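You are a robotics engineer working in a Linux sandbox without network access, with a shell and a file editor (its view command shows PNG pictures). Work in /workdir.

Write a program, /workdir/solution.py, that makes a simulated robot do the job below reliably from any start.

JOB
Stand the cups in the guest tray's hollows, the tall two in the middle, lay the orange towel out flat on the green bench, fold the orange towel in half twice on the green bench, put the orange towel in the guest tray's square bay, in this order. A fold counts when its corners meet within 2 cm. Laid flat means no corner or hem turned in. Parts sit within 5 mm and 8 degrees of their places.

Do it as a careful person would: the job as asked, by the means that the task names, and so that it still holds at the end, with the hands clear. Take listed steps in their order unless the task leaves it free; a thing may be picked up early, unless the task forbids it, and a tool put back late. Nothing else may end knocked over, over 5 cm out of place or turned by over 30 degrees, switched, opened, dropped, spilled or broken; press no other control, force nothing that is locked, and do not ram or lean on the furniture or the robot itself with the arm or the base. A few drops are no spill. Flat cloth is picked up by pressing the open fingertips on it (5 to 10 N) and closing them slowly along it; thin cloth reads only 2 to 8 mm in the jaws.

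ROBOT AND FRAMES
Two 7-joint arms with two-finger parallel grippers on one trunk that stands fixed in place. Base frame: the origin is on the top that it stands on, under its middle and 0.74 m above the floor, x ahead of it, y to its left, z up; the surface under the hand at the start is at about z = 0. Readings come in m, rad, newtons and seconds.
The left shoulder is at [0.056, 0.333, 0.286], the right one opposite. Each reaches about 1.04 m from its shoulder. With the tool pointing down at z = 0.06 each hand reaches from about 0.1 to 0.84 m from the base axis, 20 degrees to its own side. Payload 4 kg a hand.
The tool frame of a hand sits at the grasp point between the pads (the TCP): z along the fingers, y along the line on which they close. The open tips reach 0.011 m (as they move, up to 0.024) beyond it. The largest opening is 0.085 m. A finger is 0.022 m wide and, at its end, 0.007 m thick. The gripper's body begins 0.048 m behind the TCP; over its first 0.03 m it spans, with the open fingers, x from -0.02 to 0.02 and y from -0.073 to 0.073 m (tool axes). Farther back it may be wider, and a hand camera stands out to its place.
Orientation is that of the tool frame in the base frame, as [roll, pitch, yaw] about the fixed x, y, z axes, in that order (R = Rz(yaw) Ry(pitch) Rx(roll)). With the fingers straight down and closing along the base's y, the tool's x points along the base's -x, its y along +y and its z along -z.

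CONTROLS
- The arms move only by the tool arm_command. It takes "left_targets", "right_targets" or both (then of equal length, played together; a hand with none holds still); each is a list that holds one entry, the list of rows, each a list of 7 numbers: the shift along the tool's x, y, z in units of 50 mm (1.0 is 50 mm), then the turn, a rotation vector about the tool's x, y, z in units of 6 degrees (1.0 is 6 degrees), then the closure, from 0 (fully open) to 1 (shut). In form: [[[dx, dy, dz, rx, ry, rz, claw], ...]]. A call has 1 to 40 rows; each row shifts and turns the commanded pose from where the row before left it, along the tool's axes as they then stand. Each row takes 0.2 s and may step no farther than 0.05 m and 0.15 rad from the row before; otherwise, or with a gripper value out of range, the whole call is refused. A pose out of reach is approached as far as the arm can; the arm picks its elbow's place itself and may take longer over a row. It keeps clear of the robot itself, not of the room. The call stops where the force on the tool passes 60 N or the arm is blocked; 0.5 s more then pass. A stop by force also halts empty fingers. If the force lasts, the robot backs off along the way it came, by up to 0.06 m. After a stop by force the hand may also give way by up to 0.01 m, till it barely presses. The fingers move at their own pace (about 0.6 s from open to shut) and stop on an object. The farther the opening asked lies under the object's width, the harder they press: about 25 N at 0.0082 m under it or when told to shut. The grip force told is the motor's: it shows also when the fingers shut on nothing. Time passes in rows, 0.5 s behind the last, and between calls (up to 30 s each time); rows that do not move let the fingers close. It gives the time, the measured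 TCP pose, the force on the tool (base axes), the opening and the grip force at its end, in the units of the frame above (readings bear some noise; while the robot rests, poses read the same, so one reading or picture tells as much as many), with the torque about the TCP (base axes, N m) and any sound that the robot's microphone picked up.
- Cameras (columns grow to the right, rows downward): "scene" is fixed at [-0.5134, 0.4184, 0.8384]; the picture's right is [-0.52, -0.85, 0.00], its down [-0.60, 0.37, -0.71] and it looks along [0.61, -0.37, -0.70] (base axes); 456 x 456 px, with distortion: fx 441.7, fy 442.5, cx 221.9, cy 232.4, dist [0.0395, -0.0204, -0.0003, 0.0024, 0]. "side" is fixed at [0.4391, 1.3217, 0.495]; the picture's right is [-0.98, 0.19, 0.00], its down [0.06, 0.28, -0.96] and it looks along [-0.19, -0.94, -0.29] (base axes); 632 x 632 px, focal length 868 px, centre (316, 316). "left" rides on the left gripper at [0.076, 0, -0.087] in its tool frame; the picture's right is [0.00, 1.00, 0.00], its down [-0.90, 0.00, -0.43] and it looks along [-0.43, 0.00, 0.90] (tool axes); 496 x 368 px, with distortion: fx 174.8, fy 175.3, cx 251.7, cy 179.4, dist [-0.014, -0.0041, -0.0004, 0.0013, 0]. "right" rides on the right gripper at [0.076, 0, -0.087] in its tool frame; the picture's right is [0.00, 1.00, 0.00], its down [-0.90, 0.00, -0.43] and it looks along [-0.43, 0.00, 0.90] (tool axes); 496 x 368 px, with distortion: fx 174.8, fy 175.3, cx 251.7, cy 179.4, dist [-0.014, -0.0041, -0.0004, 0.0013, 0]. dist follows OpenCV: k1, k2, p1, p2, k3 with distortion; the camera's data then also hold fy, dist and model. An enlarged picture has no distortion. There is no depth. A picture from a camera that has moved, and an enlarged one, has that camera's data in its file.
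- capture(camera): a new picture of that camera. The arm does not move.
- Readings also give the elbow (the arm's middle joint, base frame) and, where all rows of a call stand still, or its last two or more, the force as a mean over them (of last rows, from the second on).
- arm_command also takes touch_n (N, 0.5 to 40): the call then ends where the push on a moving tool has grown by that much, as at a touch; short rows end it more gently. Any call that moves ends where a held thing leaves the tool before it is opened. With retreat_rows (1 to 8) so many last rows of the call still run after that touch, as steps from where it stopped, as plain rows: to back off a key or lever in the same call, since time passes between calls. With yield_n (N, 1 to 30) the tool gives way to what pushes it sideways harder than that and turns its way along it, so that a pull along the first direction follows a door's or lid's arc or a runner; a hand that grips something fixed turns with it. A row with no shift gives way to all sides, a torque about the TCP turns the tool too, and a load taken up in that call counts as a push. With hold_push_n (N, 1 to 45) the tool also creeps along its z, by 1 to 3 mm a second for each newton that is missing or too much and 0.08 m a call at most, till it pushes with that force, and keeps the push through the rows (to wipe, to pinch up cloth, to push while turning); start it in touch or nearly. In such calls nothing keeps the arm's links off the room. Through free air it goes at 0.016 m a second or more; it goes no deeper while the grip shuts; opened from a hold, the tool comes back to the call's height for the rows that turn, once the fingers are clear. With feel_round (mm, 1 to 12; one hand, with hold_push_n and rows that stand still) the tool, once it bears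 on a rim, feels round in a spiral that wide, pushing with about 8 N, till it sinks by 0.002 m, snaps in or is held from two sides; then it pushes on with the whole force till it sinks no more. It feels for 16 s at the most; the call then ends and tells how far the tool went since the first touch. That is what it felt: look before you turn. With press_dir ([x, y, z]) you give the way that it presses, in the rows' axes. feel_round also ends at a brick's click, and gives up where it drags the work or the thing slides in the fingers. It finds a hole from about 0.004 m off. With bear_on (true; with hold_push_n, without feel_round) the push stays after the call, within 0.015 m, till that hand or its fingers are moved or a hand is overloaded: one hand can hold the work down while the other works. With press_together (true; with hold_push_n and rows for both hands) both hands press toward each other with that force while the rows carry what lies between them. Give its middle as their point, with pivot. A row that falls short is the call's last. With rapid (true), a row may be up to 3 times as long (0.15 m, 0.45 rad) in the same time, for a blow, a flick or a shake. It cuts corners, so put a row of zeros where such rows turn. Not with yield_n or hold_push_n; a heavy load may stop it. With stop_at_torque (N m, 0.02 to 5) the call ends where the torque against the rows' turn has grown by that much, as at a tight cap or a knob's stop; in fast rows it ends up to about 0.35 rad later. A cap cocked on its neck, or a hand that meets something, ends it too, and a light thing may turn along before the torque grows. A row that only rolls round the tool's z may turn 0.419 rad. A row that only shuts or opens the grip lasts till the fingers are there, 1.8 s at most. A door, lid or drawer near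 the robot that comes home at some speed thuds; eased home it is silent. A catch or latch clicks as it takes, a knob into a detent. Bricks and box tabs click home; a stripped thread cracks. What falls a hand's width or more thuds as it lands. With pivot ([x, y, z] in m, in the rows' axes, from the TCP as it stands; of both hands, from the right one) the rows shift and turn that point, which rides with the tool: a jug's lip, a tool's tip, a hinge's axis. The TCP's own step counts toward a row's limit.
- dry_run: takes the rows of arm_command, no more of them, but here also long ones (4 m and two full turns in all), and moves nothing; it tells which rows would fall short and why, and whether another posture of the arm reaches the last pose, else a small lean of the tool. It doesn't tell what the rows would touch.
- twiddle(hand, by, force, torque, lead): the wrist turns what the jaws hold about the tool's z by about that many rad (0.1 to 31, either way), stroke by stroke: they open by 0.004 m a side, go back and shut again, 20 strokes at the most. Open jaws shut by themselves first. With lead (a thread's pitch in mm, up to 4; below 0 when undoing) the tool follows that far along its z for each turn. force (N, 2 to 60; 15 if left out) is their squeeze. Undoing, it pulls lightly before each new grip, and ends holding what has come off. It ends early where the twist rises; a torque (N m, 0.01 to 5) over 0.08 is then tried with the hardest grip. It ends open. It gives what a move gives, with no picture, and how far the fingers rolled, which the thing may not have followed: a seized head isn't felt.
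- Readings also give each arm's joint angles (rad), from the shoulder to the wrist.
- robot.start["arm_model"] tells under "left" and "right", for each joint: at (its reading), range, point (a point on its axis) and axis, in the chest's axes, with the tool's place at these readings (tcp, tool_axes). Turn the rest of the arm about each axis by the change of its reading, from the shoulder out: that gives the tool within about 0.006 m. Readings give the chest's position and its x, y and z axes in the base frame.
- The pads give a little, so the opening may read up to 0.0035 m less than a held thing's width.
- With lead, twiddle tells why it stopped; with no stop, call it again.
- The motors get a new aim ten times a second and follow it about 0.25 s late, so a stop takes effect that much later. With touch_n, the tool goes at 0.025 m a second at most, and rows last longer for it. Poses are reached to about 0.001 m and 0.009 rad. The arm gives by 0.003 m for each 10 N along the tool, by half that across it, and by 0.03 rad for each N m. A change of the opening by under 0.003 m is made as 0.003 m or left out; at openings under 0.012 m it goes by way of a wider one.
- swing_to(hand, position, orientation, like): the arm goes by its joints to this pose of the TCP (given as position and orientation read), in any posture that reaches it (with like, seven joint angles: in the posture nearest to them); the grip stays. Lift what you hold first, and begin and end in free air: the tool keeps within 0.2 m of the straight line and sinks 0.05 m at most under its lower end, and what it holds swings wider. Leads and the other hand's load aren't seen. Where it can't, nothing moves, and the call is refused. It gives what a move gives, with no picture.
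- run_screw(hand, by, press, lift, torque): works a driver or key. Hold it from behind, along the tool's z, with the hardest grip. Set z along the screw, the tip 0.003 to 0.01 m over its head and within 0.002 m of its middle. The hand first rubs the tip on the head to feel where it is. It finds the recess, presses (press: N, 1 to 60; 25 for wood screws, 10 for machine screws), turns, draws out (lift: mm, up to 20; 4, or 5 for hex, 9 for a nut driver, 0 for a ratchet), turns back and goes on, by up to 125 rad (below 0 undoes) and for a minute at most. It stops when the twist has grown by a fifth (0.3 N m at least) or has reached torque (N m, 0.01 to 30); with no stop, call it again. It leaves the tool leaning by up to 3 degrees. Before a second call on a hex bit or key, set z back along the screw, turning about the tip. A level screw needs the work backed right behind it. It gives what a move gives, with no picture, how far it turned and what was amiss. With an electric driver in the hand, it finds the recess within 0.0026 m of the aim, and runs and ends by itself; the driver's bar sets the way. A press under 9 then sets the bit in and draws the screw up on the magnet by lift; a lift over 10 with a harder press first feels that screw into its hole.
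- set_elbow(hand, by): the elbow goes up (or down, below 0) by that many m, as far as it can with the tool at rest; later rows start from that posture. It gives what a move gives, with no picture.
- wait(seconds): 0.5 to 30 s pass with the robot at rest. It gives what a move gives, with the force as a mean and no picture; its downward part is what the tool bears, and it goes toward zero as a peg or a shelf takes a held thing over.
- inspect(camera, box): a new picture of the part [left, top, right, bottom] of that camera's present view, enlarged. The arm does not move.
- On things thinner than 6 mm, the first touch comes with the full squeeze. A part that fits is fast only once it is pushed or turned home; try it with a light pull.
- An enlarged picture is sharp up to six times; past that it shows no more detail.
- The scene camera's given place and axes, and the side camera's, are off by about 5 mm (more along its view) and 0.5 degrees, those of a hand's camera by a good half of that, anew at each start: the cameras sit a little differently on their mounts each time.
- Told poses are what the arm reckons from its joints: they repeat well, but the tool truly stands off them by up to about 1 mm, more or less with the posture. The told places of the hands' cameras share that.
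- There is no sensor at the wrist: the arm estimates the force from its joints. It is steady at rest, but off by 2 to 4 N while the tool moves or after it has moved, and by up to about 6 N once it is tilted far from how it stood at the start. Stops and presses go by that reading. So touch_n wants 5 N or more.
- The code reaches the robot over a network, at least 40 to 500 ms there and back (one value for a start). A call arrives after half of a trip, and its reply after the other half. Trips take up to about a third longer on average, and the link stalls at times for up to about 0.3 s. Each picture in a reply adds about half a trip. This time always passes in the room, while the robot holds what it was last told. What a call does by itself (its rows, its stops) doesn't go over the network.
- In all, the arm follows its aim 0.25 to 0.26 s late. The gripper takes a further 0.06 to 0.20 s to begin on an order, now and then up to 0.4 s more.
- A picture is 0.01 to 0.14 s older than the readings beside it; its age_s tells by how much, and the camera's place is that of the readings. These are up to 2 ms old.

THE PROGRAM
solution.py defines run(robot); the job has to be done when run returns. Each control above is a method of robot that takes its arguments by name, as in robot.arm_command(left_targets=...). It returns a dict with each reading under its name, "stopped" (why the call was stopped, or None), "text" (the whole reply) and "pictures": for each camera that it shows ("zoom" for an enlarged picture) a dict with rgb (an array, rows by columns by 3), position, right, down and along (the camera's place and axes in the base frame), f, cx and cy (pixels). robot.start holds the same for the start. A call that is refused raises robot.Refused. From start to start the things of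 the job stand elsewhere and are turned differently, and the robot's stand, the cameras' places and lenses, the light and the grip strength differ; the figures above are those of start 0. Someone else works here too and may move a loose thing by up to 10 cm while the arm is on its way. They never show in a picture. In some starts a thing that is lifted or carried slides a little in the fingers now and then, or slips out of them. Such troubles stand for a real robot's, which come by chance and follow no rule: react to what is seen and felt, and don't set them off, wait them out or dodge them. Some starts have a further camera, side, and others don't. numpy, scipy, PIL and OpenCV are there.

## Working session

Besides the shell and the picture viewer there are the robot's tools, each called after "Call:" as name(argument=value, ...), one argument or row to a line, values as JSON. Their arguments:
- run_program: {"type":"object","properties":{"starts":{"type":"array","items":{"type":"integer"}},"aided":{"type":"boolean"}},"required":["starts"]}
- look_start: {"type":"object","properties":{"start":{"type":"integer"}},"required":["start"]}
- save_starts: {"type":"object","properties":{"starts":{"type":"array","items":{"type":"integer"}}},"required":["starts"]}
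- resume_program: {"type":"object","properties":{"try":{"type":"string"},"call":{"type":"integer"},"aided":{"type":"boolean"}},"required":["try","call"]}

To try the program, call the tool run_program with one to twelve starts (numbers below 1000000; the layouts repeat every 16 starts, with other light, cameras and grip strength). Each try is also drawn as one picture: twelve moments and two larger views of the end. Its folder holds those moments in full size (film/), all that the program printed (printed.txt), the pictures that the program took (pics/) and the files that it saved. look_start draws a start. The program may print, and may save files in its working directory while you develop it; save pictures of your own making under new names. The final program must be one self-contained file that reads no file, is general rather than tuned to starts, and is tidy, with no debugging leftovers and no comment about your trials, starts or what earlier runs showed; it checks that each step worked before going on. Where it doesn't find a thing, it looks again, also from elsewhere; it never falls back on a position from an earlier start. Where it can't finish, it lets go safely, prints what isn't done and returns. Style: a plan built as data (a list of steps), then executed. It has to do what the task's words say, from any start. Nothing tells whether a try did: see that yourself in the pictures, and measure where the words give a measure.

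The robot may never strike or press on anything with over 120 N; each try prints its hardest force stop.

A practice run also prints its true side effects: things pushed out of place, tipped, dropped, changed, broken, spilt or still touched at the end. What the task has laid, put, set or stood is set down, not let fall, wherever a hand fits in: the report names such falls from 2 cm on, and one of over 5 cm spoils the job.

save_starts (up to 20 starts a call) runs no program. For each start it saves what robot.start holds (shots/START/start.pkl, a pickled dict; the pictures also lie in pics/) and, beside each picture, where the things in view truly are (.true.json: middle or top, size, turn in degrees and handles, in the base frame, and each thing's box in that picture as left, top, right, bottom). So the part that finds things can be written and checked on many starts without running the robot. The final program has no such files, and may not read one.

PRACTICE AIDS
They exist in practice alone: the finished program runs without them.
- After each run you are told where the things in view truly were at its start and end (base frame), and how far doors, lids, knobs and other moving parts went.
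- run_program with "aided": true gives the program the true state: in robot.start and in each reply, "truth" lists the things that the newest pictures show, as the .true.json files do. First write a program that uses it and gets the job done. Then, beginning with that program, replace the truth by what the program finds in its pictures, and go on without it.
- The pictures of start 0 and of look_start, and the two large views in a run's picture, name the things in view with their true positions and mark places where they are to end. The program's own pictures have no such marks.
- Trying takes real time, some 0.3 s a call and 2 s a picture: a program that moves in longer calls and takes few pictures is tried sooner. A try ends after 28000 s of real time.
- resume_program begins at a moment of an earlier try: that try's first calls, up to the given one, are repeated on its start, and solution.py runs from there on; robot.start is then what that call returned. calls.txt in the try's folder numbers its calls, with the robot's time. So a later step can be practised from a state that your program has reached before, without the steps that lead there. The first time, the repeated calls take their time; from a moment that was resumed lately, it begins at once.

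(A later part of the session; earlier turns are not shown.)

Call:
run_program(
  starts=[288,291,292,293,294,295,296,297,298,299,302,303],
  aided=true,
)

```text
start 288: the program ran to its end; ended at 228 s after 75 calls; force stops 0; side effects: none; picture: runs/074_start288/film.png
truly, at the start (base frame, m): low tasting cup middle [0.213, 0.237, 0.014], turned -147.0 degrees; tall aroma cup middle [0.025, 0.18, 0.025], turned -79.0 degrees; tall aroma cup middle [0.1, 0.132, 0.025], turned 3.0 degrees; low tasting cup middle [0.183, 0.085, 0.014], turned -44.0 degrees; orange towel middle [0.408, -0.195, 0.019], its own corners [[0.423, -0.109, 0.002], [0.378, -0.175, 0.001], [0.329, -0.248, 0.001], [0.531, -0.185, 0.01]], 24% lying open; green bench top [0.345, -0.195, 0.0], turned -90.0 degrees; guest tray's square bay top [0.452, 0.23, 0.006], turned -90.0 degrees; guest tray middle [0.42, 0.23, 0.009], turned -90.0 degrees; red tape gun middle [0.254, 0.552, 0.029], turned 5.0 degrees
truly, at the end (base frame, m): low tasting cup middle [0.213, 0.237, 0.014], turned -147.0 degrees; tall aroma cup middle [0.025, 0.18, 0.025], turned -79.0 degrees; tall aroma cup middle [0.1, 0.132, 0.025], turned 3.0 degrees; low tasting cup middle [0.183, 0.085, 0.014], turned -44.0 degrees; orange towel middle [0.453, 0.233, 0.01], its own corners [[0.385, 0.172, 0.015], [0.384, 0.168, 0.013], [0.385, 0.171, 0.009], [0.389, 0.176, 0.007]], 26% lying open; green bench top [0.345, -0.195, 0.0], turned -90.0 degrees; guest tray's square bay top [0.452, 0.23, 0.006], turned -90.0 degrees; folded teal t-shirt middle [0.33, -0.61, 0.031], turned -89.0 degrees; folded teal t-shirt middle [0.34, -0.606, 0.01], turned -91.0 degrees; guest tray middle [0.42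, 0.23, 0.009], turned -90.0 degrees; teal t-shirt middle [0.629, -0.624, 0.032], its own corners (two of the hem, then the upper outer ends) [[0.611, -0.685, 0.007], [0.605, -0.625, 0.006], [0.609, -0.542, 0.006], [0.662, -0.693, 0.006]], the middle of its top edge [0.649, -0.57, 0.011], 22% lying open; bamboo basket middle [0.62, -0.63, 0.03], turned -90.0 degrees
truly, parts that move: brown carton right top flap turns from 90 (shut) to 0 (open) degrees: -0 at the start, -0 to -0 on the way, -0 at the end; brown carton back top flap turns from 90 (shut) to 0 (open) degrees: 0 at the start, 0 to 0 on the way, 0 at the end; brown carton right wall turns from 90 (shut) to 0 (open) degrees: 2 at the start, 2 to 2 on the way, 2 at the end; brown carton back wall turns from 90 (shut) to 0 (open) degrees: 178 at the start, 178 to 178 on the way, 178 at the end; brown carton right bottom flap turns from 90 (shut) to 0 (open) degrees: -0 at the start, -0 to -0 on the way, -0 at the end
done

start 291: the program ran to its end; ended at 265 s after 83 calls; force stops 0; side effects: none; picture: runs/074_start291/film.png
truly, at the start (base frame, m): low tasting cup middle [0.157, 0.306, 0.014], turned 104.0 degrees; tall aroma cup middle [0.23, 0.165, 0.025], turned 24.0 degrees; tall aroma cup middle [0.235, 0.059, 0.025], turned -28.0 degrees; low tasting cup middle [0.072, 0.091, 0.014], turned -93.0 degrees; orange towel middle [0.428, -0.257, 0.017], its own corners [[0.43, -0.169, 0.003], [0.401, -0.239, 0.001], [0.343, -0.33, 0.004], [0.536, -0.221, 0.013]], 25% lying open; green bench top [0.345, -0.195, 0.0], turned -90.0 degrees; guest tray's square bay top [0.452, 0.23, 0.006], turned -90.0 degrees; guest tray middle [0.42, 0.23, 0.009], turned -90.0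 degrees; red tape gun middle [0.254, 0.552, 0.029], turned 5.0 degrees
truly, at the end (base frame, m): low tasting cup middle [0.157, 0.306, 0.014], turned 104.0 degrees; tall aroma cup middle [0.23, 0.165, 0.025], turned 24.0 degrees; tall aroma cup middle [0.235, 0.06, 0.025], turned -25.0 degrees; low tasting cup middle [0.072, 0.091, 0.014], turned -93.0 degrees; orange towel middle [0.415, -0.181, 0.009], its own corners [[0.47, -0.269, 0.001], [0.479, -0.226, 0.001], [0.463, -0.239, 0.001], [0.48, -0.237, 0.001]], 27% lying open; green bench top [0.345, -0.195, 0.0], turned -90.0 degrees; guest tray's square bay top [0.452, 0.23, 0.006], turned -90.0 degrees; folded teal t-shirt middle [0.33, -0.61, 0.031], turned -89.0 degrees; folded teal t-shirt middle [0.34, -0.606, 0.01], turned -91.0 degrees; teal t-shirt middle [0.629, -0.624, 0.032], its own corners (two of the hem, then the upper outer ends) [[0.611, -0.685, 0.007], [0.605, -0.625, 0.006], [0.609, -0.542, 0.006], [0.662, -0.693, 0.006]], the middle of its top edge [0.649, -0.57, 0.011], 22% lying open; bamboo basket middle [0.62, -0.63, 0.03], turned -90.0 degrees
truly, parts that move: brown carton right top flap turns from 90 (shut) to 0 (open) degrees: -0 at the start, -0 to -0 on the way, -0 at the end; brown carton back top flap turns from 90 (shut) to 0 (open) degrees: 0 at the start, 0 to 0 on the way, 0 at the end; brown carton right wall turns from 90 (shut) to 0 (open) degrees: 2 at the start, 2 to 2 on the way, 2 at the end; brown carton back wall turns from 90 (shut) to 0 (open) degrees: 178 at the start, 178 to 178 on the way, 178 at the end; brown carton right bottom flap turns from 90 (shut) to 0 (open) degrees: -0 at the start, -0 to -0 on the way, -0 at the end
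not done: put the towel in the tray's bay

start 292: the program ran to its end; ended at 246 s after 75 calls; force stops 0; side effects: none; picture: runs/074_start292/film.png
truly, at the start (base frame, m): low tasting cup middle [0.155, 0.342, 0.014], turned 88.0 degrees; tall aroma cup middle [0.181, 0.006, 0.025], turned 109.0 degrees; tall aroma cup middle [0.198, 0.269, 0.025], turned -162.0 degrees; low tasting cup middle [0.084, 0.056, 0.014], turned 172.0 degrees; orange towel middle [0.407, -0.25, 0.018], its own corners [[0.402, -0.143, 0.001], [0.374, -0.229, 0.001], [0.336, -0.345, 0.019], [0.503, -0.209, 0.019]], 24% lying open; green bench top [0.345, -0.195, 0.0], turned -90.0 degrees; guest tray's square bay top [0.452, 0.23, 0.006], turned -90.0 degrees; guest tray middle [0.42, 0.23, 0.009], turned -90.0 degrees; red tape gun middle [0.253, 0.552, 0.029], turned 5.0 degrees
truly, at the end (base frame, m): low tasting cup middle [0.155, 0.342, 0.014], turned 88.0 degrees; tall aroma cup middle [0.181, 0.006, 0.025], turned 109.0 degrees; tall aroma cup middle [0.198, 0.269, 0.025], turned -162.0 degrees; low tasting cup middle [0.084, 0.056, 0.014], turned 172.0 degrees; orange towel middle [0.451, 0.228, 0.01], its own corners [[0.517, 0.165, 0.017], [0.517, 0.171, 0.007], [0.524, 0.167, 0.007], [0.517, 0.161, 0.009]], 26% lying open; green bench top [0.345, -0.195, 0.0], turned -90.0 degrees; guest tray's square bay top [0.452, 0.23, 0.006], turned -90.0 degrees; folded teal t-shirt middle [0.33, -0.61, 0.031], turned -89.0 degrees; folded teal t-shirt middle [0.34, -0.606, 0.01], turned -91.0 degrees; guest tray middle [0.42, 0.23, 0.009], turned -90.0 degrees; teal t-shirt middle [0.629, -0.624, 0.032], its own corners (two of the hem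, then the upper outer ends) [[0.611, -0.685, 0.007], [0.606, -0.625, 0.006], [0.609, -0.542, 0.006], [0.662, -0.693, 0.006]], the middle of its top edge [0.649, -0.57, 0.011], 22% lying open; bamboo basket middle [0.62, -0.63, 0.03], turned -90.0 degrees
truly, parts that move: brown carton right top flap turns from 90 (shut) to 0 (open) degrees: -0 at the start, -0 to -0 on the way, -0 at the end; brown carton back top flap turns from 90 (shut) to 0 (open) degrees: 0 at the start, 0 to 0 on the way, 0 at the end; brown carton right wall turns from 90 (shut) to 0 (open) degrees: 2 at the start, 2 to 2 on the way, 2 at the end; brown carton back wall turns from 90 (shut) to 0 (open) degrees: 178 at the start, 178 to 178 on the way, 178 at the end; brown carton right bottom flap turns from 90 (shut) to 0 (open) degrees: -0 at the start, -0 to -0 on the way, -0 at the end
done

start 293: the program ran to its end; ended at 237 s after 83 calls; force stops 0; side effects: none; picture: runs/074_start293/film.png
truly, at the start (base frame, m): low tasting cup middle [0.167, 0.231, 0.014], turned -67.0 degrees; tall aroma cup middle [0.241, 0.295, 0.025], turned -156.0 degrees; tall aroma cup middle [0.087, 0.063, 0.025], turned 104.0 degrees; low tasting cup middle [0.18, 0.015, 0.014], turned -177.0 degrees; orange towel middle [0.436, -0.2, 0.017], its own corners [[0.408, -0.12, 0.002], [0.406, -0.193, 0.001], [0.377, -0.263, 0.002], [0.547, -0.145, 0.017]], 24% lying open; green bench top [0.345, -0.195, 0.0], turned -90.0 degrees; guest tray's square bay top [0.452, 0.23, 0.006], turned -90.0 degrees; guest tray middle [0.42, 0.23, 0.009], turned -90.0 degrees; red tape gun middle [0.253, 0.552, 0.029], turned 5.0 degrees
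truly, at the end (base frame, m): low tasting cup middle [0.167, 0.231, 0.014], turned -67.0 degrees; tall aroma cup middle [0.241, 0.295, 0.025], turned -156.0 degrees; tall aroma cup middle [0.087, 0.063, 0.025], turned 104.0 degrees; low tasting cup middle [0.18, 0.015, 0.014], turned -177.0 degrees; orange towel middle [0.452, 0.231, 0.01], its own corners [[0.518, 0.168, 0.017], [0.518, 0.174, 0.007], [0.523, 0.171, 0.008], [0.52, 0.167, 0.007]], 26% lying open; green bench top [0.345, -0.195, 0.0], turned -90.0 degrees; guest tray's square bay top [0.452, 0.23, 0.006], turned -90.0 degrees; folded teal t-shirt middle [0.33, -0.61, 0.031], turned -89.0 degrees; folded teal t-shirt middle [0.34, -0.606, 0.01], turned -91.0 degrees; guest tray middle [0.42, 0.23, 0.009], turned -90.0 degrees; teal t-shirt middle [0.629, -0.624, 0.032], its own corners (two of the hem, then the upper outer ends) [[0.611, -0.685, 0.007], [0.606, -0.625, 0.006], [0.609, -0.542, 0.006], [0.662, -0.693, 0.006]], the middle of its top edge [0.649, -0.57, 0.011], 22% lying open; bamboo basket middle [0.62, -0.63, 0.03], turned -90.0 degrees
truly, parts that move: brown carton right top flap turns from 90 (shut) to 0 (open) degrees: -0 at the start, -0 to -0 on the way, -0 at the end; brown carton back top flap turns from 90 (shut) to 0 (open) degrees: 0 at the start, 0 to 0 on the way, 0 at the end; brown carton right wall turns from 90 (shut) to 0 (open) degrees: 2 at the start, 2 to 2 on the way, 2 at the end; brown carton back wall turns from 90 (shut) to 0 (open) degrees: 178 at the start, 178 to 178 on the way, 178 at the end; brown carton right bottom flap turns from 90 (shut) to 0 (open) degrees: -0 at the start, -0 to -0 on the way, -0 at the end
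done

start 294: the program ran to its end; ended at 210 s after 75 calls; force stops 0; side effects: none; picture: runs/074_start294/film.png
truly, at the start (base frame, m): low tasting cup middle [0.107, -0.014, 0.014], turned 161.0 degrees; tall aroma cup middle [0.185, 0.227, 0.025], turned 178.0 degrees; tall aroma cup middle [0.198, 0.13, 0.025], turned 159.0 degrees; low tasting cup middle [0.073, 0.232, 0.014], turned -43.0 degrees; orange towel middle [0.369, -0.172, 0.018], its own corners [[0.338, -0.09, 0.007], [0.342, -0.167, 0.001], [0.315, -0.268, 0.002], [0.453, -0.103, 0.011]], 24% lying open; green bench top [0.295, -0.195, 0.0], turned -90.0 degrees; guest tray's square bay top [0.402, 0.23, 0.006], turned -90.0 degrees; guest tray middle [0.37, 0.23, 0.009], turned -90.0 degrees
truly, at the end (base frame, m): low tasting cup middle [0.107, -0.014, 0.014], turned 161.0 degrees; tall aroma cup middle [0.185, 0.227, 0.025], turned 178.0 degrees; tall aroma cup middle [0.198, 0.13, 0.025], turned 159.0 degrees; low tasting cup middle [0.073, 0.232, 0.014], turned -43.0 degrees; orange towel middle [0.401, 0.231, 0.01], its own corners [[0.468, 0.168, 0.017], [0.469, 0.173, 0.007], [0.471, 0.169, 0.008], [0.466, 0.166, 0.012]], 26% lying open; green bench top [0.295, -0.195, 0.0], turned -90.0 degrees; guest tray's square bay top [0.402, 0.23, 0.006], turned -90.0 degrees; folded teal t-shirt middle [0.28, -0.61, 0.031], turned -89.0 degrees; folded teal t-shirt middle [0.29, -0.606, 0.01], turned -91.0 degrees; teal t-shirt middle [0.579, -0.624, 0.032], its own corners (two of the hem, then the upper outer ends) [[0.561, -0.685, 0.007], [0.556, -0.625, 0.006], [0.559, -0.542, 0.006], [0.612, -0.693, 0.006]], the middle of its top edge [0.599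, -0.57, 0.011], 22% lying open; bamboo basket middle [0.57, -0.63, 0.03], turned -90.0 degrees; guest tray middle [0.37, 0.23, 0.009], turned -90.0 degrees
truly, parts that move: brown carton right top flap turns from 90 (shut) to 0 (open) degrees: -0 at the start, -0 to -0 on the way, -0 at the end; brown carton back top flap turns from 90 (shut) to 0 (open) degrees: 0 at the start, 0 to 0 on the way, 0 at the end; brown carton right wall turns from 90 (shut) to 0 (open) degrees: 2 at the start, 2 to 2 on the way, 2 at the end; brown carton back wall turns from 90 (shut) to 0 (open) degrees: 178 at the start, 178 to 178 on the way, 178 at the end
done

start 295: the program ran to its end; ended at 364 s after 111 calls; force stops 0; side effects: none; picture: runs/074_start295/film.png
truly, at the start (base frame, m): low tasting cup middle [0.118, 0.148, 0.014], turned 64.0 degrees; tall aroma cup middle [0.139, 0.065, 0.025], turned -74.0 degrees; tall aroma cup middle [0.193, 0.358, 0.025], turned 88.0 degrees; low tasting cup middle [0.233, 0.195, 0.014], turned 130.0 degrees; orange towel middle [0.408, -0.29, 0.015], its own corners [[0.433, -0.204, 0.003], [0.386, -0.268, 0.001], [0.307, -0.343, 0.002], [0.514, -0.266, 0.001]], 25% lying open; green bench top [0.345, -0.195, 0.0], turned -90.0 degrees; guest tray's square bay top [0.452, 0.23, 0.006], turned -90.0 degrees; guest tray middle [0.42, 0.23, 0.009], turned -90.0 degrees; red tape gun middle [0.253, 0.552, 0.029], turned 5.0 degrees; leaflet middle [0.603, 0.775, 0.133], turned -90.0 degrees
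truly, at the end (base frame, m): low tasting cup middle [0.118, 0.148, 0.014], turned 64.0 degrees; tall aroma cup middle [0.139, 0.065, 0.025], turned -74.0 degrees; tall aroma cup middle [0.193, 0.358, 0.025], turned 88.0 degrees; low tasting cup middle [0.233, 0.195, 0.014], turned 130.0 degrees; orange towel middle [0.441, -0.196, 0.006], its own corners [[0.416, -0.291, 0.004], [0.392, -0.265, 0.003], [0.399, -0.263, 0.001], [0.397, -0.278, 0.01]], 27% lying open; green bench top [0.345, -0.195, 0.0], turned -90.0 degrees; guest tray's square bay top [0.452, 0.23, 0.006], turned -90.0 degrees; folded teal t-shirt middle [0.33, -0.61, 0.031], turned -89.0 degrees; folded teal t-shirt middle [0.34, -0.606, 0.01], turned -91.0 degrees; teal t-shirt middle [0.629, -0.624, 0.032], its own corners (two of the hem, then the upper outer ends) [[0.611, -0.685, 0.007], [0.606, -0.625, 0.006], [0.609, -0.542, 0.006], [0.662, -0.693, 0.006]], the middle of its top edge [0.649, -0.57, 0.011], 22% lying open; bamboo basket middle [0.62, -0.63, 0.03], turned -90.0 degrees
not done: put the towel in the tray's bay

start 296: the program ran to its end; ended at 268 s after 87 calls; force stops 0; side effects: none; picture: runs/074_start296/film.png
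truly, at the start (base frame, m): low tasting cup middle [0.143, 0.088, 0.014], turned -16.0 degrees; tall aroma cup middle [0.12, 0.219, 0.025], turned -80.0 degrees; tall aroma cup middle [0.179, -0.005, 0.025], turned 155.0 degrees; low tasting cup middle [0.16, 0.307, 0.014], turned 129.0 degrees; orange towel middle [0.356, -0.185, 0.018], its own corners [[0.305, -0.062, 0.001], [0.328, -0.159, 0.001], [0.296, -0.224, 0.001], [0.478, -0.172, 0.006]], 25% lying open; green bench top [0.345, -0.195, 0.0], turned -90.0 degrees; guest tray's square bay top [0.452, 0.23, 0.006], turned -90.0 degrees; guest tray middle [0.42, 0.23, 0.009], turned -90.0 degrees; red tape gun middle [0.253, 0.552, 0.029], turned 5.0 degrees
truly, at the end (base frame, m): low tasting cup middle [0.143, 0.088, 0.014], turned -16.0 degrees; tall aroma cup middle [0.12, 0.219, 0.025], turned -80.0 degrees; tall aroma cup middle [0.179, -0.005, 0.025], turned 155.0 degrees; low tasting cup middle [0.16, 0.307, 0.014], turned 129.0 degrees; orange towel middle [0.453, 0.234, 0.011], its own corners [[0.392, 0.169, 0.007], [0.385, 0.18, 0.014], [0.384, 0.166, 0.016], [0.388, 0.172, 0.01]], 26% lying open; green bench top [0.345, -0.195, 0.0], turned -90.0 degrees; guest tray's square bay top [0.452, 0.23, 0.006], turned -90.0 degrees; folded teal t-shirt middle [0.33, -0.61, 0.031], turned -89.0 degrees; folded teal t-shirt middle [0.34, -0.606, 0.01], turned -91.0 degrees; guest tray middle [0.42, 0.23, 0.009], turned -90.0 degrees; teal t-shirt middle [0.629, -0.624, 0.032], its own corners (two of the hem, then the upper outer ends) [[0.611, -0.685, 0.007], [0.606, -0.625, 0.006], [0.609, -0.542, 0.006], [0.662, -0.693, 0.006]], the middle of its top edge [0.649, -0.57, 0.011], 22% lying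 open; bamboo basket middle [0.62, -0.63, 0.03], turned -90.0 degrees
truly, parts that move: brown carton right top flap turns from 90 (shut) to 0 (open) degrees: -0 at the start, -0 to -0 on the way, -0 at the end; brown carton back top flap turns from 90 (shut) to 0 (open) degrees: 0 at the start, 0 to 0 on the way, 0 at the end; brown carton right wall turns from 90 (shut) to 0 (open) degrees: 2 at the start, 2 to 2 on the way, 2 at the end; brown carton back wall turns from 90 (shut) to 0 (open) degrees: 178 at the start, 178 to 178 on the way, 178 at the end; brown carton right bottom flap turns from 90 (shut) to 0 (open) degrees: -0 at the start, -0 to -0 on the way, -0 at the end
done

start 297: the program ran to its end; ended at 244 s after 76 calls; force stops 0; side effects: none; picture: runs/074_start297/film.png
truly, at the start (base frame, m): low tasting cup middle [0.191, 0.261, 0.014], turned -74.0 degrees; tall aroma cup middle [0.0, 0.462, 0.025], turned 96.0 degrees; tall aroma cup middle [0.106, 0.231, 0.025], turned -10.0 degrees; low tasting cup middle [0.168, 0.39, 0.014], turned 50.0 degrees; orange towel middle [0.414, -0.021, 0.017], its own corners [[0.418, 0.065, 0.002], [0.388, -0.004, 0.001], [0.332, -0.101, 0.004], [0.522, 0.005, 0.018]], 23% lying open; green bench top [0.295, -0.045, 0.0], turned -90.0 degrees; guest tray's square bay top [0.402, 0.38, 0.006], turned -90.0 degrees; guest tray middle [0.37, 0.38, 0.009], turned -90.0 degrees; red tape gun middle [0.204, 0.702, 0.029], turned 5.0 degrees
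truly, at the end (base frame, m): low tasting cup middle [0.191, 0.261, 0.014], turned -74.0 degrees; tall aroma cup middle [0.0, 0.462, 0.025], turned 96.0 degrees; tall aroma cup middle [0.106, 0.231, 0.025], turned -10.0 degrees; low tasting cup middle [0.168, 0.39, 0.014], turned 50.0 degrees; orange towel middle [0.4, 0.383, 0.01], its own corners [[0.465, 0.321, 0.015], [0.465, 0.326, 0.007], [0.47, 0.324, 0.008], [0.468, 0.318, 0.01]], 26% lying open; green bench top [0.295, -0.045, 0.0], turned -90.0 degrees; guest tray's square bay top [0.402, 0.38, 0.006], turned -90.0 degrees; folded teal t-shirt middle [0.28, -0.46, 0.031], turned -89.0 degrees; folded teal t-shirt middle [0.29, -0.456, 0.01], turned -91.0 degrees; teal t-shirt middle [0.579, -0.474, 0.032], its own corners (two of the hem, then the upper outer ends) [[0.561, -0.535, 0.007], [0.555, -0.475, 0.006], [0.559, -0.392, 0.006], [0.612, -0.543, 0.006]], the middle of its top edge [0.599, -0.42, 0.011], 22% lying open; bamboo basket middle [0.57, -0.48, 0.03], turned -90.0 degrees; guest tray middle [0.37, 0.38, 0.009], turned -90.0 degrees
done

start 298: the program ran to its end; ended at 234 s after 75 calls; force stops 0; side effects: none; picture: runs/074_start298/film.png
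truly, at the start (base frame, m): low tasting cup middle [0.239, 0.305, 0.014], turned 94.0 degrees; tall aroma cup middle [0.233, 0.245, 0.025], turned -179.0 degrees; tall aroma cup middle [0.215, 0.121, 0.025], turned -152.0 degrees; low tasting cup middle [0.048, 0.151, 0.014], turned 37.0 degrees; orange towel middle [0.375, -0.149, 0.015], its own corners [[0.401, -0.065, 0.002], [0.353, -0.127, 0.001], [0.272, -0.215, 0.001], [0.481, -0.138, 0.002]], 24% lying open; green bench top [0.345, -0.195, 0.0], turned -90.0 degrees; guest tray's square bay top [0.452, 0.23, 0.006], turned -90.0 degrees; red tape gun middle [0.253, 0.552, 0.029], turned 5.0 degrees; guest tray middle [0.42, 0.23, 0.009], turned -90.0 degrees; leaflet middle [0.603, 0.775, 0.133], turned -90.0 degrees
truly, at the end (base frame, m): low tasting cup middle [0.239, 0.305, 0.014], turned 94.0 degrees; tall aroma cup middle [0.233, 0.245, 0.025], turned -179.0 degrees; tall aroma cup middle [0.215, 0.121, 0.025], turned -152.0 degrees; low tasting cup middle [0.048, 0.151, 0.014], turned 37.0 degrees; orange towel middle [0.449, 0.237, 0.011], its own corners [[0.511, 0.167, 0.014], [0.513, 0.184, 0.007], [0.517, 0.179, 0.008], [0.514, 0.164, 0.007]], 27% lying open; green bench top [0.345, -0.195, 0.0], turned -90.0 degrees; guest tray's square bay top [0.452, 0.23, 0.006], turned -90.0 degrees; folded teal t-shirt middle [0.33, -0.61, 0.031], turned -89.0 degrees; folded teal t-shirt middle [0.34, -0.606, 0.01], turned -91.0 degrees; guest tray middle [0.42, 0.23, 0.009], turned -90.0 degrees; teal t-shirt middle [0.629, -0.624, 0.032], its own corners (two of the hem, then the upper outer ends) [[0.611, -0.685, 0.007], [0.606, -0.625, 0.006], [0.609, -0.542, 0.006], [0.662, -0.693, 0.006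]], the middle of its top edge [0.649, -0.57, 0.011], 22% lying open; bamboo basket middle [0.62, -0.63, 0.03], turned -90.0 degrees
truly, parts that move: brown carton back top flap turns from 90 (shut) to 0 (open) degrees: 0 at the start, 0 to 0 on the way, 0 at the end; brown carton right wall turns from 90 (shut) to 0 (open) degrees: 2 at the start, 2 to 2 on the way, 2 at the end; brown carton back wall turns from 90 (shut) to 0 (open) degrees: 178 at the start, 178 to 178 on the way, 178 at the end; brown carton right bottom flap turns from 90 (shut) to 0 (open) degrees: -0 at the start, -0 to -0 on the way, -0 at the end
done

start 299: the program ran to its end; ended at 208 s after 73 calls; force stops 0; side effects: none; picture: runs/074_start299/film.png
truly, at the start (base frame, m): low tasting cup middle [0.223, 0.268, 0.014], turned 44.0 degrees; tall aroma cup middle [0.183, 0.14, 0.025], turned 34.0 degrees; tall aroma cup middle [0.124, 0.246, 0.025], turned -144.0 degrees; low tasting cup middle [0.176, 0.352, 0.014], turned 161.0 degrees; orange towel middle [0.395, -0.206, 0.016], its own corners [[0.389, -0.121, 0.002], [0.363, -0.194, 0.001], [0.32, -0.302, 0.004], [0.495, -0.159, 0.002]], 25% lying open; green bench top [0.345, -0.145, 0.0], turned -90.0 degrees; guest tray's square bay top [0.452, 0.28, 0.006], turned -90.0 degrees; red tape gun middle [0.254, 0.602, 0.029], turned 5.0 degrees; leaflet middle [0.604, 0.825, 0.133], turned -90.0 degrees; guest tray middle [0.42, 0.28, 0.009], turned -90.0 degrees; brown carton right top flap middle [0.332, 0.82, 0.004], turned to -0.0 degrees (shut 90.0, open 0.0); brown carton back top flap middle [0.336, 0.85, 0.011], turned to 0.0 degrees (shut 90.0, open 0.0); brown carton right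 wall middle [0.245, 0.82, 0.004], turned to 2.0 degrees (shut 90.0, open 0.0); brown carton back wall middle [0.245, 0.85, 0.011], turned to 178.0 degrees (shut 90.0, open 0.0)
truly, at the end (base frame, m): low tasting cup middle [0.223, 0.268, 0.014], turned 44.0 degrees; tall aroma cup middle [0.183, 0.14, 0.025], turned 34.0 degrees; tall aroma cup middle [0.124, 0.246, 0.025], turned -144.0 degrees; low tasting cup middle [0.176, 0.352, 0.014], turned 161.0 degrees; orange towel middle [0.45, 0.283, 0.01], its own corners [[0.515, 0.219, 0.019], [0.515, 0.224, 0.007], [0.519, 0.22, 0.008], [0.515, 0.219, 0.009]], 26% lying open; green bench top [0.345, -0.145, 0.0], turned -90.0 degrees; guest tray's square bay top [0.452, 0.28, 0.006], turned -90.0 degrees; folded teal t-shirt middle [0.33, -0.56, 0.031], turned -89.0 degrees; folded teal t-shirt middle [0.34, -0.556, 0.01], turned -91.0 degrees; teal t-shirt middle [0.629, -0.574, 0.032], its own corners (two of the hem, then the upper outer ends) [[0.611, -0.635, 0.007], [0.605, -0.575, 0.006], [0.609, -0.492, 0.006], [0.662, -0.643, 0.006]], the middle of its top edge [0.649, -0.52, 0.011], 22% lying open; bamboo basket middle [0.62, -0.58, 0.03], turned -90.0 degrees; guest tray middle [0.42, 0.28, 0.009], turned -90.0 degrees
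truly, parts that move: brown carton right top flap turns from 90 (shut) to 0 (open) degrees: -0 at the start, -0 to -0 on the way, -0 at the end; brown carton back top flap turns from 90 (shut) to 0 (open) degrees: 0 at the start, 0 to 0 on the way, 0 at the end; brown carton right wall turns from 90 (shut) to 0 (open) degrees: 2 at the start, 2 to 2 on the way, 2 at the end; brown carton back wall turns from 90 (shut) to 0 (open) degrees: 178 at the start, 178 to 178 on the way, 178 at the end
done

start 302: the program ran to its end; ended at 218 s after 74 calls; force stops 0; side effects: none; picture: runs/074_start302/film.png
truly, at the start (base frame, m): low tasting cup middle [0.164, 0.329, 0.014], turned 55.0 degrees; tall aroma cup middle [0.222, 0.184, 0.025], turned 141.0 degrees; tall aroma cup middle [0.168, 0.004, 0.025], turned -2.0 degrees; low tasting cup middle [0.08, 0.18, 0.014], turned -170.0 degrees; orange towel middle [0.441, -0.166, 0.018], its own corners [[0.443, -0.073, 0.003], [0.412, -0.14, 0.001], [0.367, -0.224, 0.004], [0.56, -0.156, 0.016]], 24% lying open; green bench top [0.345, -0.195, 0.0], turned -90.0 degrees; guest tray's square bay top [0.452, 0.23, 0.006], turned -90.0 degrees; guest tray middle [0.42, 0.23, 0.009], turned -90.0 degrees; red tape gun middle [0.254, 0.552, 0.029], turned 5.0 degrees
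truly, at the end (base frame, m): low tasting cup middle [0.164, 0.329, 0.014], turned 55.0 degrees; tall aroma cup middle [0.222, 0.184, 0.025], turned 141.0 degrees; tall aroma cup middle [0.168, 0.004, 0.025], turned -2.0 degrees; low tasting cup middle [0.08, 0.18, 0.014], turned -170.0 degrees; orange towel middle [0.451, 0.231, 0.01], its own corners [[0.518, 0.169, 0.019], [0.517, 0.174, 0.007], [0.521, 0.175, 0.008], [0.518, 0.166, 0.007]], 26% lying open; green bench top [0.345, -0.195, 0.0], turned -90.0 degrees; guest tray's square bay top [0.452, 0.23, 0.006], turned -90.0 degrees; folded teal t-shirt middle [0.33, -0.61, 0.031], turned -89.0 degrees; folded teal t-shirt middle [0.34, -0.606, 0.01], turned -91.0 degrees; guest tray middle [0.42, 0.23, 0.009], turned -90.0 degrees; teal t-shirt middle [0.629, -0.624, 0.032], its own corners (two of the hem, then the upper outer ends) [[0.611, -0.685, 0.007], [0.605, -0.625, 0.006], [0.609, -0.542, 0.006], [0.662, -0.693, 0.006]], the middle of its top edge [0.649, -0.57, 0.011], 22% lying open; bamboo basket middle [0.62, -0.63, 0.03], turned -90.0 degrees
truly, parts that move: brown carton right top flap turns from 90 (shut) to 0 (open) degrees: -0 at the start, -0 to -0 on the way, -0 at the end; brown carton back top flap turns from 90 (shut) to 0 (open) degrees: 0 at the start, 0 to 0 on the way, 0 at the end; brown carton right wall turns from 90 (shut) to 0 (open) degrees: 2 at the start, 2 to 2 on the way, 2 at the end; brown carton back wall turns from 90 (shut) to 0 (open) degrees: 178 at the start, 178 to 178 on the way, 178 at the end; brown carton right bottom flap turns from 90 (shut) to 0 (open) degrees: -0 at the start, -0 to -0 on the way, -0 at the end
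done

start 303: the program ran to its end; ended at 235 s after 83 calls; force stops 0; side effects: none; picture: runs/074_start303/film.png
truly, at the start (base frame, m): low tasting cup middle [0.245, 0.298, 0.014], turned 175.0 degrees; tall aroma cup middle [0.085, 0.063, 0.025], turned -29.0 degrees; tall aroma cup middle [0.151, 0.117, 0.025], turned -134.0 degrees; low tasting cup middle [0.176, 0.314, 0.014], turned 89.0 degrees; orange towel middle [0.383, -0.254, 0.018], its own corners [[0.402, -0.169, 0.003], [0.361, -0.23, 0.001], [0.295, -0.314, 0.004], [0.503, -0.266, 0.013]], 23% lying open; green bench top [0.345, -0.195, 0.0], turned -90.0 degrees; guest tray's square bay top [0.452, 0.23, 0.006], turned -90.0 degrees; guest tray middle [0.42, 0.23, 0.009], turned -90.0 degrees; red tape gun middle [0.254, 0.552, 0.029], turned 5.0 degrees
truly, at the end (base frame, m): low tasting cup middle [0.245, 0.298, 0.014], turned 175.0 degrees; tall aroma cup middle [0.085, 0.063, 0.025], turned -29.0 degrees; tall aroma cup middle [0.151, 0.117, 0.025], turned -134.0 degrees; low tasting cup middle [0.176, 0.314, 0.014], turned 89.0 degrees; orange towel middle [0.42, -0.154, 0.005], its own corners [[0.481, -0.213, 0.011], [0.481, -0.22, 0.001], [0.484, -0.219, 0.004], [0.48, -0.222, 0.008]], 26% lying open; green bench top [0.345, -0.195, 0.0], turned -90.0 degrees; guest tray's square bay top [0.452, 0.23, 0.006], turned -90.0 degrees; folded teal t-shirt middle [0.33, -0.61, 0.031], turned -89.0 degrees; folded teal t-shirt middle [0.34, -0.606, 0.01], turned -91.0 degrees; teal t-shirt middle [0.629, -0.624, 0.032], its own corners (two of the hem, then the upper outer ends) [[0.611, -0.685, 0.007], [0.605, -0.625, 0.006], [0.609, -0.542,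 0.006], [0.662, -0.693, 0.006]], the middle of its top edge [0.649, -0.57, 0.011], 22% lying open; bamboo basket middle [0.62, -0.63, 0.03], turned -90.0 degrees
truly, parts that move: brown carton right top flap turns from 90 (shut) to 0 (open) degrees: -0 at the start, -0 to -0 on the way, -0 at the end; brown carton back top flap turns from 90 (shut) to 0 (open) degrees: 0 at the start, 0 to 0 on the way, 0 at the end; brown carton right wall turns from 90 (shut) to 0 (open) degrees: 2 at the start, 2 to 2 on the way, 2 at the end; brown carton back wall turns from 90 (shut) to 0 (open) degrees: 178 at the start, 178 to 178 on the way, 178 at the end; brown carton right bottom flap turns from 90 (shut) to 0 (open) degrees: -0 at the start, -0 to -0 on the way, -0 at the end; brown carton back bottom flap turns from 90 (shut) to 0 (open) degrees: 0 at the start, 0 to 0 on the way, 0 at the end
not done: put the towel in the tray's bay
```

```bash
cd /workdir; python3 dev/f2b.py 074; python3 dev/f2.py 074; python3 dev/carry.py 074; for k in 291 295 303; do echo == $k; grep -v "^  t" runs/074_start$k/log.txt | tail -28 | cut -c1-220; done
```

```text
074 291 w25 g 10.8 low 37.3 up 21.3 upz 5 far 240.7 dx 48.5 53.5 z 21.6 28.2 F[-1.0,0.6,5.2] pz 7 26 top 0.026
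074 288 w27 g 31.0 low 38.5 up 28.5 upz 4 far 242.5 dx 41.6 44.6 z 21.2 27.3 F[-1.5,0.9,2.3] pz 10 28 top 0.03
074 294 w28 g 28.7 low 37.5 up 32.5 upz 7 far 238.5 dx 47.7 43.7 z 21.9 28.7 F[-1.2,1.2,5.6] pz 5 32 top 0.032
074 292 w30 g 21.9 low 34.8 up 30.8 upz 10 far 240.2 dx 40.9 45.9 z 21.6 30.0 F[-1.1,1.4,4.1] pz 14 37 top 0.037
074 295 w31 g 31.1 low 32.4 up 35.4 upz 2 far 240.6 dx 46.0 55.0 z 21.8 28.8 F[-0.7,0.2,6.7] pz 24 38 top 0.042
074 297 w31 g 16.5 low 37.9 up 34.9 upz 3 far 237.1 dx 40.9 48.9 z 21.9 29.4 F[0.4,-3.0,5.9] pz 14 35 top 0.035
074 299 w31 g  9.2 low 39.2 up 34.2 upz 4 far 237.8 dx 46.2 44.2 z 21.7 28.7 F[-1.3,-0.7,4.4] pz 7 33 top 0.033
074 293 w32 g 13.9 low 37.7 up 28.7 upz 13 far 239.3 dx 45.5 46.5 z 21.6 28.4 F[0.2,-2.2,4.5] pz 5 28 top 0.031
074 302 w32 g 22.0 low 38.2 up 31.2 upz 17 far 237.8 dx 43.4 39.4 z 21.1 27.5 F[-1.8,-0.8,3.3] pz 13 33 top 0.033
074 298 w33 g 11.1 low 39.4 up 33.4 upz 2 far 238.6 dx 39.5 47.5 z 21.5 28.6 F[-1.6,-0.1,5.4] pz 10 34 top 0.034
074 296 w63 g 10.0 low 34.7 up 36.7 upz 2 far 242.3 dx 43.7 52.7 z 20.8 28.4 F[-0.1,0.5,6.3] pz 12 23 top 0.023
074 303 w83 g 29.0 low 36.3 up 33.3 upz 3 far 238.7 dx 46.1 49.1 z 21.2 28.7 F[-1.5,-2.1,4.7] pz 8 27 top 0.028
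074 291 w25 on+1 p2 top 0.016 near [5,-16,4] z1 pinch [-15,-6,6][-7,-18,21] far[0,2,0] F[-1.0,0.6,5.2]    end [-16,-13,0][0,-10,0][-10,-47,0] gap 48
074 288 w27 on-1 p2 top 0.018 near [3,-10,3] z1 pinch [-10,-19,9][0,-17,24] far[1,5,0] F[-1.5,0.9,2.3]    end [-3,8,-2][1,-4,4][0,0,7] gap 14
074 294 w28 on+1 p2 top 0.016 near [-4,-5,4] z3 pinch [-14,-13,2][1,-29,25] far[0,2,0] F[-1.2,1.2,5.6]    end [1,-5,1][-5,-7,5][-2,-4,13] gap 14
074 292 w30 on+1 p2 top 0.015 near [5,-4,9] z1 pinch [-13,-13,13][-4,-22,27] far[0,4,0] F[-1.1,1.4,4.1]    end [8,-5,0][-1,-11,1][-3,-8,8] gap 14
074 295 w31 on-1 p4 top 0.015 near [9,3,1] z1 pinch [-17,-28,23][-29,-25,36] far[0,5,0] F[-0.7,0.2,6.7]    end [7,-3,3][-19,-28,6][0,-14,13] gap 36
074 297 w31 on+1 p2 top 0.014 near [8,-3,1] z2 pinch [-11,-21,12][-1,-36,32] far[0,2,0] F[0.4,-3.0,5.9]    end [5,-3,1][2,-12,2][-2,-9,7] gap 12
074 299 w31 on+1 p2 top 0.013 near [-2,-5,3] z1 pinch [-7,-18,6][0,-27,29] far[0,2,0] F[-1.3,-0.7,4.4]    end [3,-4,1][-1,-6,2][0,-3,15] gap 15
074 293 w32 on+1 p2 top 0.015 near [1,-9,12] z1 pinch [-12,-14,4][-1,-17,15] far[1,3,0] F[0.2,-2.2,4.5]    end [5,-3,1][1,-7,1][-2,-7,12] gap 14
074 302 w32 on+1 p2 top 0.017 near [-4,-7,16] z1 pinch [-12,-19,12][5,-30,16] far[1,4,0] F[-1.8,-0.8,3.3]    end [5,1,1][0,-8,0][-1,-9,13] gap 17
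074 298 w33 on+1 p2 top 0.016 near [8,-6,1] z1 pinch [-7,-22,9][-3,-28,32] far[1,5,0] F[-1.6,-0.1,5.4]    end [6,-3,1][1,-19,0][-8,-24,4] gap 26
074 296 w63 on-1 p3 top 0.015 near [9,2,1] z1 pinch [-6,-20,11][-6,-24,21] far[1,2,0] F[-0.1,0.5,6.3]    end [4,5,2][3,-12,8][1,0,8] gap 18
074 303 w83 on+1 p2 top 0.013 near [3,-3,2] z1 pinch [-11,-12,7][-6,-15,24] far[1,1,0] F[-1.5,-2.1,4.7]    end [2,1,3][-1,-2,6][-2,4,9] gap 10
074 288 w2 [0.0027] [0.0041] x 376 low [0, 0] rel [[0, 1], [0, -1], [0, 0]] top 0.02 0.023 F [-0.1,0.3,6.7] z 0.025 g 31.1 gap 14->11
074 291 w2 [0.0025] [0.0025] x 470 low [2, -2] rel [[-2, -1], [-2, 2], [-1, 0]] top 0.037 0.04 F [0.1,-0.5,8.5] z 0.0251 g 10.9 gap 48->45
074 291 w2 [0.0025] [0.0021] x 470 low [0, -1] rel [[0, 1], [0, 1], [0, 1]] top 0.039 0.038 F [-0.4,-0.1,7.0] z 0.0248 g 15.2 gap 45->44
074 292 w2 [0.003] [0.0063] x 478 low [0, 0] rel [[0, -1], [0, -1], [-2, 0]] top 0.02 0.022 F [0.5,-0.2,4.3] z 0.0244 g 5.3 gap 14->12
074 293 w2 [0.0032] [0.0036] x 483 low [0, 0] rel [[0, 0], [0, -1], [0, 0]] top 0.019 0.021 F [-1.1,-0.3,4.5] z 0.0246 g 37.9 gap 14->12
074 294 w2 [0.0028] [0.004]  x 464 low [0, 0] rel [[1, 0], [0, 0], [0, -1]] top 0.018 0.023 F [0.4,0.2,5.1] z 0.0245 g 28.8 gap 14->11
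074 295 w2 [0.0031] [0.002]  x 394 low [0, 0] rel [[0, 0], [0, 0], [4, -4]] top 0.021 0.02 F [-1.9,2.2,3.7] z 0.0242 g 31.6 gap 36->37
074 295 w2 [0.0031] [0.0025] x 395 low [0, 0] rel [[0, 0], [-1, 1], [2, -1]] top 0.019 0.023 F [-0.4,2.0,3.9] z 0.0244 g 7.4 gap 37->35
074 296 w2 [0.0063] [0.0033] x 380 low [1, 1] rel [[0, -1], [1, -2], [-1, -2]] top 0.022 0.029 F [-1.4,0.8,7.4] z 0.0247 g 34.4 gap 18->15
074 297 w2 [0.0031] [0.0039] x 459 low [-1, 0] rel [[0, 0], [0, 0], [1, 1]] top 0.018 0.023 F [-0.1,0.4,3.8] z 0.0241 g 43.8 gap 12->9
074 298 w2 [0.0033] [0.0063] x 482 low [1, 1] rel [[-1, -1], [-1, -1], [0, -1]] top 0.023 0.023 F [-1.1,0.8,6.1] z 0.0248 g 26.6 gap 26->20
074 299 w2 [0.0031] [0.0041] x 484 low [0, 0] rel [[0, 0], [0, -1], [-1, -2]] top 0.018 0.023 F [-0.3,-1.0,5.1] z 0.0247 g 34.5 gap 15->13
074 302 w2 [0.0032] [0.006]  x 482 low [1, 0] rel [[0, -1], [0, 0], [0, 2]] top 0.02 0.021 F [-2.1,-0.3,5.5] z 0.0249 g 6.7 gap 17->13
074 303 w2 [0.0083] [0.0016] x 482 low [-1, -1] rel [[1, 1], [1, 1], [1, 1]] top 0.016 0.022 F [-0.4,-2.1,4.9] z 0.0249 g 35.3 gap 10->12
074 303 w2 [0.0083] [0.0024] x 481 low [0, -1] rel [[1, 1], [1, 1], [0, 1]] top 0.017 0.02 F [-0.5,0.4,4.1] z 0.0248 g 6.0 gap 12->12
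== 291
AREA 0.0749 [0.2701, 0.27, 0.2667, 0.2696] [0.0007, 0.005, 0.0033, 0.0042] 0.98
DONE lay the towel flat
HELD [0.0025, 0.0025]
TOWEL pinched [[0.269, 0.054, 0.001], [0.266, -0.219, 0.001], [0.495, -0.232, 0.002], [0.506, 0.044, 0.005]] 0.86 0.037
TOWEL fold1 [[0.481, 0.06, 0.001], [0.479, -0.218, 0.001], [0.462, -0.23, 0.004], [0.486, 0.044, 0.005]] 0.53 0.016
GAPS 1 along [60, -218, -230, 44] across [-481, -479, -462, -486] 0.53 0.016 z [1, 1, 4, 5]
SIZE [279, 136, 290, 138] [4, 15, 5, 4]
DONE fold the towel in half
HELD [0.0025]
GAPS pinched along [54, -216, -228, 26] across [-466, -479, -462, -479] 0.48 0.026 z [7, 1, 4, 26]
GAPS end along [-143, -216, -228, -226] across [-448, -479, -462, -467] 0.26 0.046 z [36, 1, 1, 6]
GAPS free along [-220, -216, -228, -226] across [-477, -479, -462, -475] 0.26 0.029 z [3, 1, 1, 1]
TOWEL fold2 [[0.47, -0.266, 0.001], [0.48, -0.219, 0.001], [0.464, -0.232, 0.001], [0.48, -0.229, 0.001]] 0.27 0.037
GAPS 2 along [-266, -219, -232, -229] across [-470, -480, -464, -480] 0.27 0.037 z [1, 1, 1, 1]
SIZE [133, 133, 156, 145] [10, 5, 4, 2]
DONE fold the towel in half again
HELD [0.0025]
GAPS pinched along [-268, -222, -232, -231] across [-472, -480, -464, -481] 0.25 0.04 z [5, 1, 1, 1]
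TOWEL released [[0.472, -0.268, 0.005], [0.48, -0.221, 0.001], [0.464, -0.232, 0.001], [0.481, -0.231, 0.001]] 0.26 0.04
TOWEL fold2 [[0.47, -0.268, 0.001], [0.479, -0.224, 0.001], [0.464, -0.236, 0.001], [0.48, -0.234, 0.001]] 0.27 0.039
GAPS 2 along [-268, -224, -236, -234] across [-470, -479, -464, -480] 0.27 0.039 z [1, 1, 1, 1]
SIZE [137, 139, 147, 139] [11, 6, 2, 5]
HELD [0.0021]
GAPS pinched along [-269, -224, -236, -234] across [-470, -479, -464, -480] 0.25 0.038 z [5, 1, 1, 1]
TOWEL released [[0.471, -0.269, 0.004], [0.479, -0.223, 0.001], [0.464, -0.236, 0.001], [0.48, -0.234, 0.001]] 0.26 0.038
TOWEL fold2 [[0.47, -0.269, 0.001], [0.479, -0.226, 0.001], [0.463, -0.239, 0.001], [0.48, -0.237, 0.001]] 0.27 0.037
GAPS 2 along [-269, -226, -239, -237] across [-470, -479, -463, -480] 0.27 0.037 z [1, 1, 1, 1]
SIZE [135, 138, 144, 141] [10, 6, 3, 6]
== 295
AREA 0.075 [0.2667, 0.2641, 0.2628, 0.2736] [0.0019, 0.0069, 0.0069, 0.0025] 0.97
DONE lay the towel flat
HELD [0.0025, 0.0025]
TOWEL pinched [[0.34, 0.069, 0.001], [0.332, -0.207, 0.001], [0.569, -0.213, 0.001], [0.577, 0.055, 0.001]] 0.86 0.037
TOWEL fold1 [[0.369, 0.058, 0.002], [0.374, -0.219, 0.002], [0.38, -0.218, 0.001], [0.378, 0.055, 0.001]] 0.5 0.015
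GAPS 1 along [58, -219, -218, 55] across [-369, -374, -380, -378] 0.5 0.015 z [2, 2, 1, 1]
SIZE [140, 276, 139, 279] [2, 3, 1, 1]
DONE fold the towel in half
HELD [0.0031]
GAPS pinched along [33, -213, -213, 27] across [-398, -373, -380, -395] 0.45 0.042 z [38, 2, 1, 24]
GAPS end along [-207, -218, -217, -199] across [-402, -379, -385, -400] 0.24 0.052 z [44, 3, 1, 30]
GAPS free along [-229, -218, -217, -219] across [-392, -377, -384, -386] 0.27 0.034 z [29, 4, 1, 16]
TOWEL fold2 [[0.413, -0.281, 0.007], [0.387, -0.256, 0.004], [0.394, -0.253, 0.001], [0.394, -0.267, 0.014]] 0.28 0.021
GAPS 2 along [-281, -256, -253, -267] across [-413, -387, -394, -394] 0.28 0.021 z [7, 4, 1, 14]
SIZE [142, 150, 139, 143] [5, 13, 2, 4]
DONE fold the towel in half again
HELD [0.002]
GAPS pinched along [-281, -256, -253, -271] across [-413, -387, -394, -398] 0.25 0.02 z [1, 3, 1, 11]
TOWEL released [[0.413, -0.281, 0.001], [0.387, -0.256, 0.003], [0.394, -0.253, 0.001], [0.398, -0.271, 0.011]] 0.27 0.019
TOWEL fold2 [[0.414, -0.285, 0.004], [0.388, -0.259, 0.003], [0.395, -0.257, 0.001], [0.395, -0.272, 0.01]] 0.27 0.019
GAPS 2 along [-285, -259, -257, -272] across [-414, -388, -395, -395] 0.27 0.019 z [4, 3, 1, 10]
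SIZE [142, 146, 139, 141] [5, 14, 2, 6]
HELD [0.0025]
GAPS pinched along [-284, -259, -257, -273] across [-413, -388, -395, -397] 0.25 0.023 z [1, 3, 1, 10]
TOWEL released [[0.413, -0.284, 0.001], [0.388, -0.259, 0.003], [0.395, -0.257, 0.001], [0.397, -0.273, 0.01]] 0.26 0.022
TOWEL fold2 [[0.416, -0.291, 0.004], [0.392, -0.265, 0.003], [0.399, -0.263, 0.001], [0.397, -0.278, 0.01]] 0.27 0.018
GAPS 2 along [-291, -265, -263, -278] across [-416, -392, -399, -397] 0.27 0.018 z [4, 3, 1, 10]
SIZE [141, 143, 139, 141] [6, 14, 3, 6]
== 303
AREA 0.0744 [0.268, 0.2697, 0.2692, 0.2607] [-0.0008, 0.0015, 0.0103, 0.003] 0.96
DONE lay the towel flat
HELD [0.0024, 0.0024]
TOWEL pinched [[0.257, 0.052, 0.001], [0.268, -0.221, 0.001], [0.503, -0.212, 0.002], [0.494, 0.059, 0.001]] 0.88 0.037
TOWEL fold1 [[0.484, 0.058, 0.001], [0.481, -0.217, 0.001], [0.484, -0.216, 0.005], [0.487, 0.055, 0.003]] 0.51 0.013
GAPS 1 along [58, -217, -216, 55] across [-484, -481, -484, -487] 0.51 0.013 z [1, 1, 5, 3]
SIZE [277, 136, 276, 139] [1, 3, 7, 1]
DONE fold the towel in half
HELD [0.0083]
GAPS pinched along [46, -216, -215, 40] across [-473, -482, -484, -481] 0.47 0.028 z [8, 1, 5, 27]
GAPS end along [-177, -217, -215, -208] across [-468, -482, -484, -480] 0.25 0.042 z [35, 2, 5, 30]
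GAPS free along [-210, -217, -215, -218] across [-480, -482, -484, -481] 0.25 0.02 z [13, 1, 4, 8]
TOWEL fold2 [[0.48, -0.213, 0.01], [0.482, -0.217, 0.001], [0.484, -0.216, 0.004], [0.481, -0.219, 0.007]] 0.26 0.016
GAPS 2 along [-213, -217, -216, -219] across [-480, -482, -484, -481] 0.26 0.016 z [10, 1, 4, 7]
SIZE [138, 139, 138, 138] [4, 2, 5, 2]
DONE fold the towel in half again
HELD [0.0016]
GAPS pinched along [-213, -218, -216, -219] across [-480, -481, -484, -481] 0.24 0.022 z [10, 1, 2, 7]
TOWEL released [[0.48, -0.213, 0.01], [0.481, -0.218, 0.001], [0.484, -0.216, 0.002], [0.481, -0.219, 0.007]] 0.25 0.017
TOWEL fold2 [[0.48, -0.213, 0.012], [0.481, -0.218, 0.001], [0.483, -0.217, 0.004], [0.48, -0.22, 0.007]] 0.26 0.017
GAPS 2 along [-213, -218, -217, -220] across [-480, -481, -483, -480] 0.26 0.017 z [12, 1, 4, 7]
SIZE [137, 140, 132, 135] [4, 3, 1, 2]
HELD [0.0024]
GAPS pinched along [-213, -219, -217, -220] across [-480, -481, -484, -481] 0.23 0.02 z [9, 1, 2, 5]
TOWEL released [[0.48, -0.213, 0.009], [0.481, -0.219, 0.001], [0.484, -0.217, 0.002], [0.481, -0.22, 0.005]] 0.26 0.017
TOWEL fold2 [[0.481, -0.213, 0.011], [0.481, -0.22, 0.001], [0.484, -0.219, 0.004], [0.48, -0.222, 0.008]] 0.26 0.017
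GAPS 2 along [-213, -220, -219, -222] across [-481, -481, -484, -480] 0.26 0.017 z [11, 1, 4, 8]
SIZE [139, 139, 128, 137] [4, 2, 2, 3]
```

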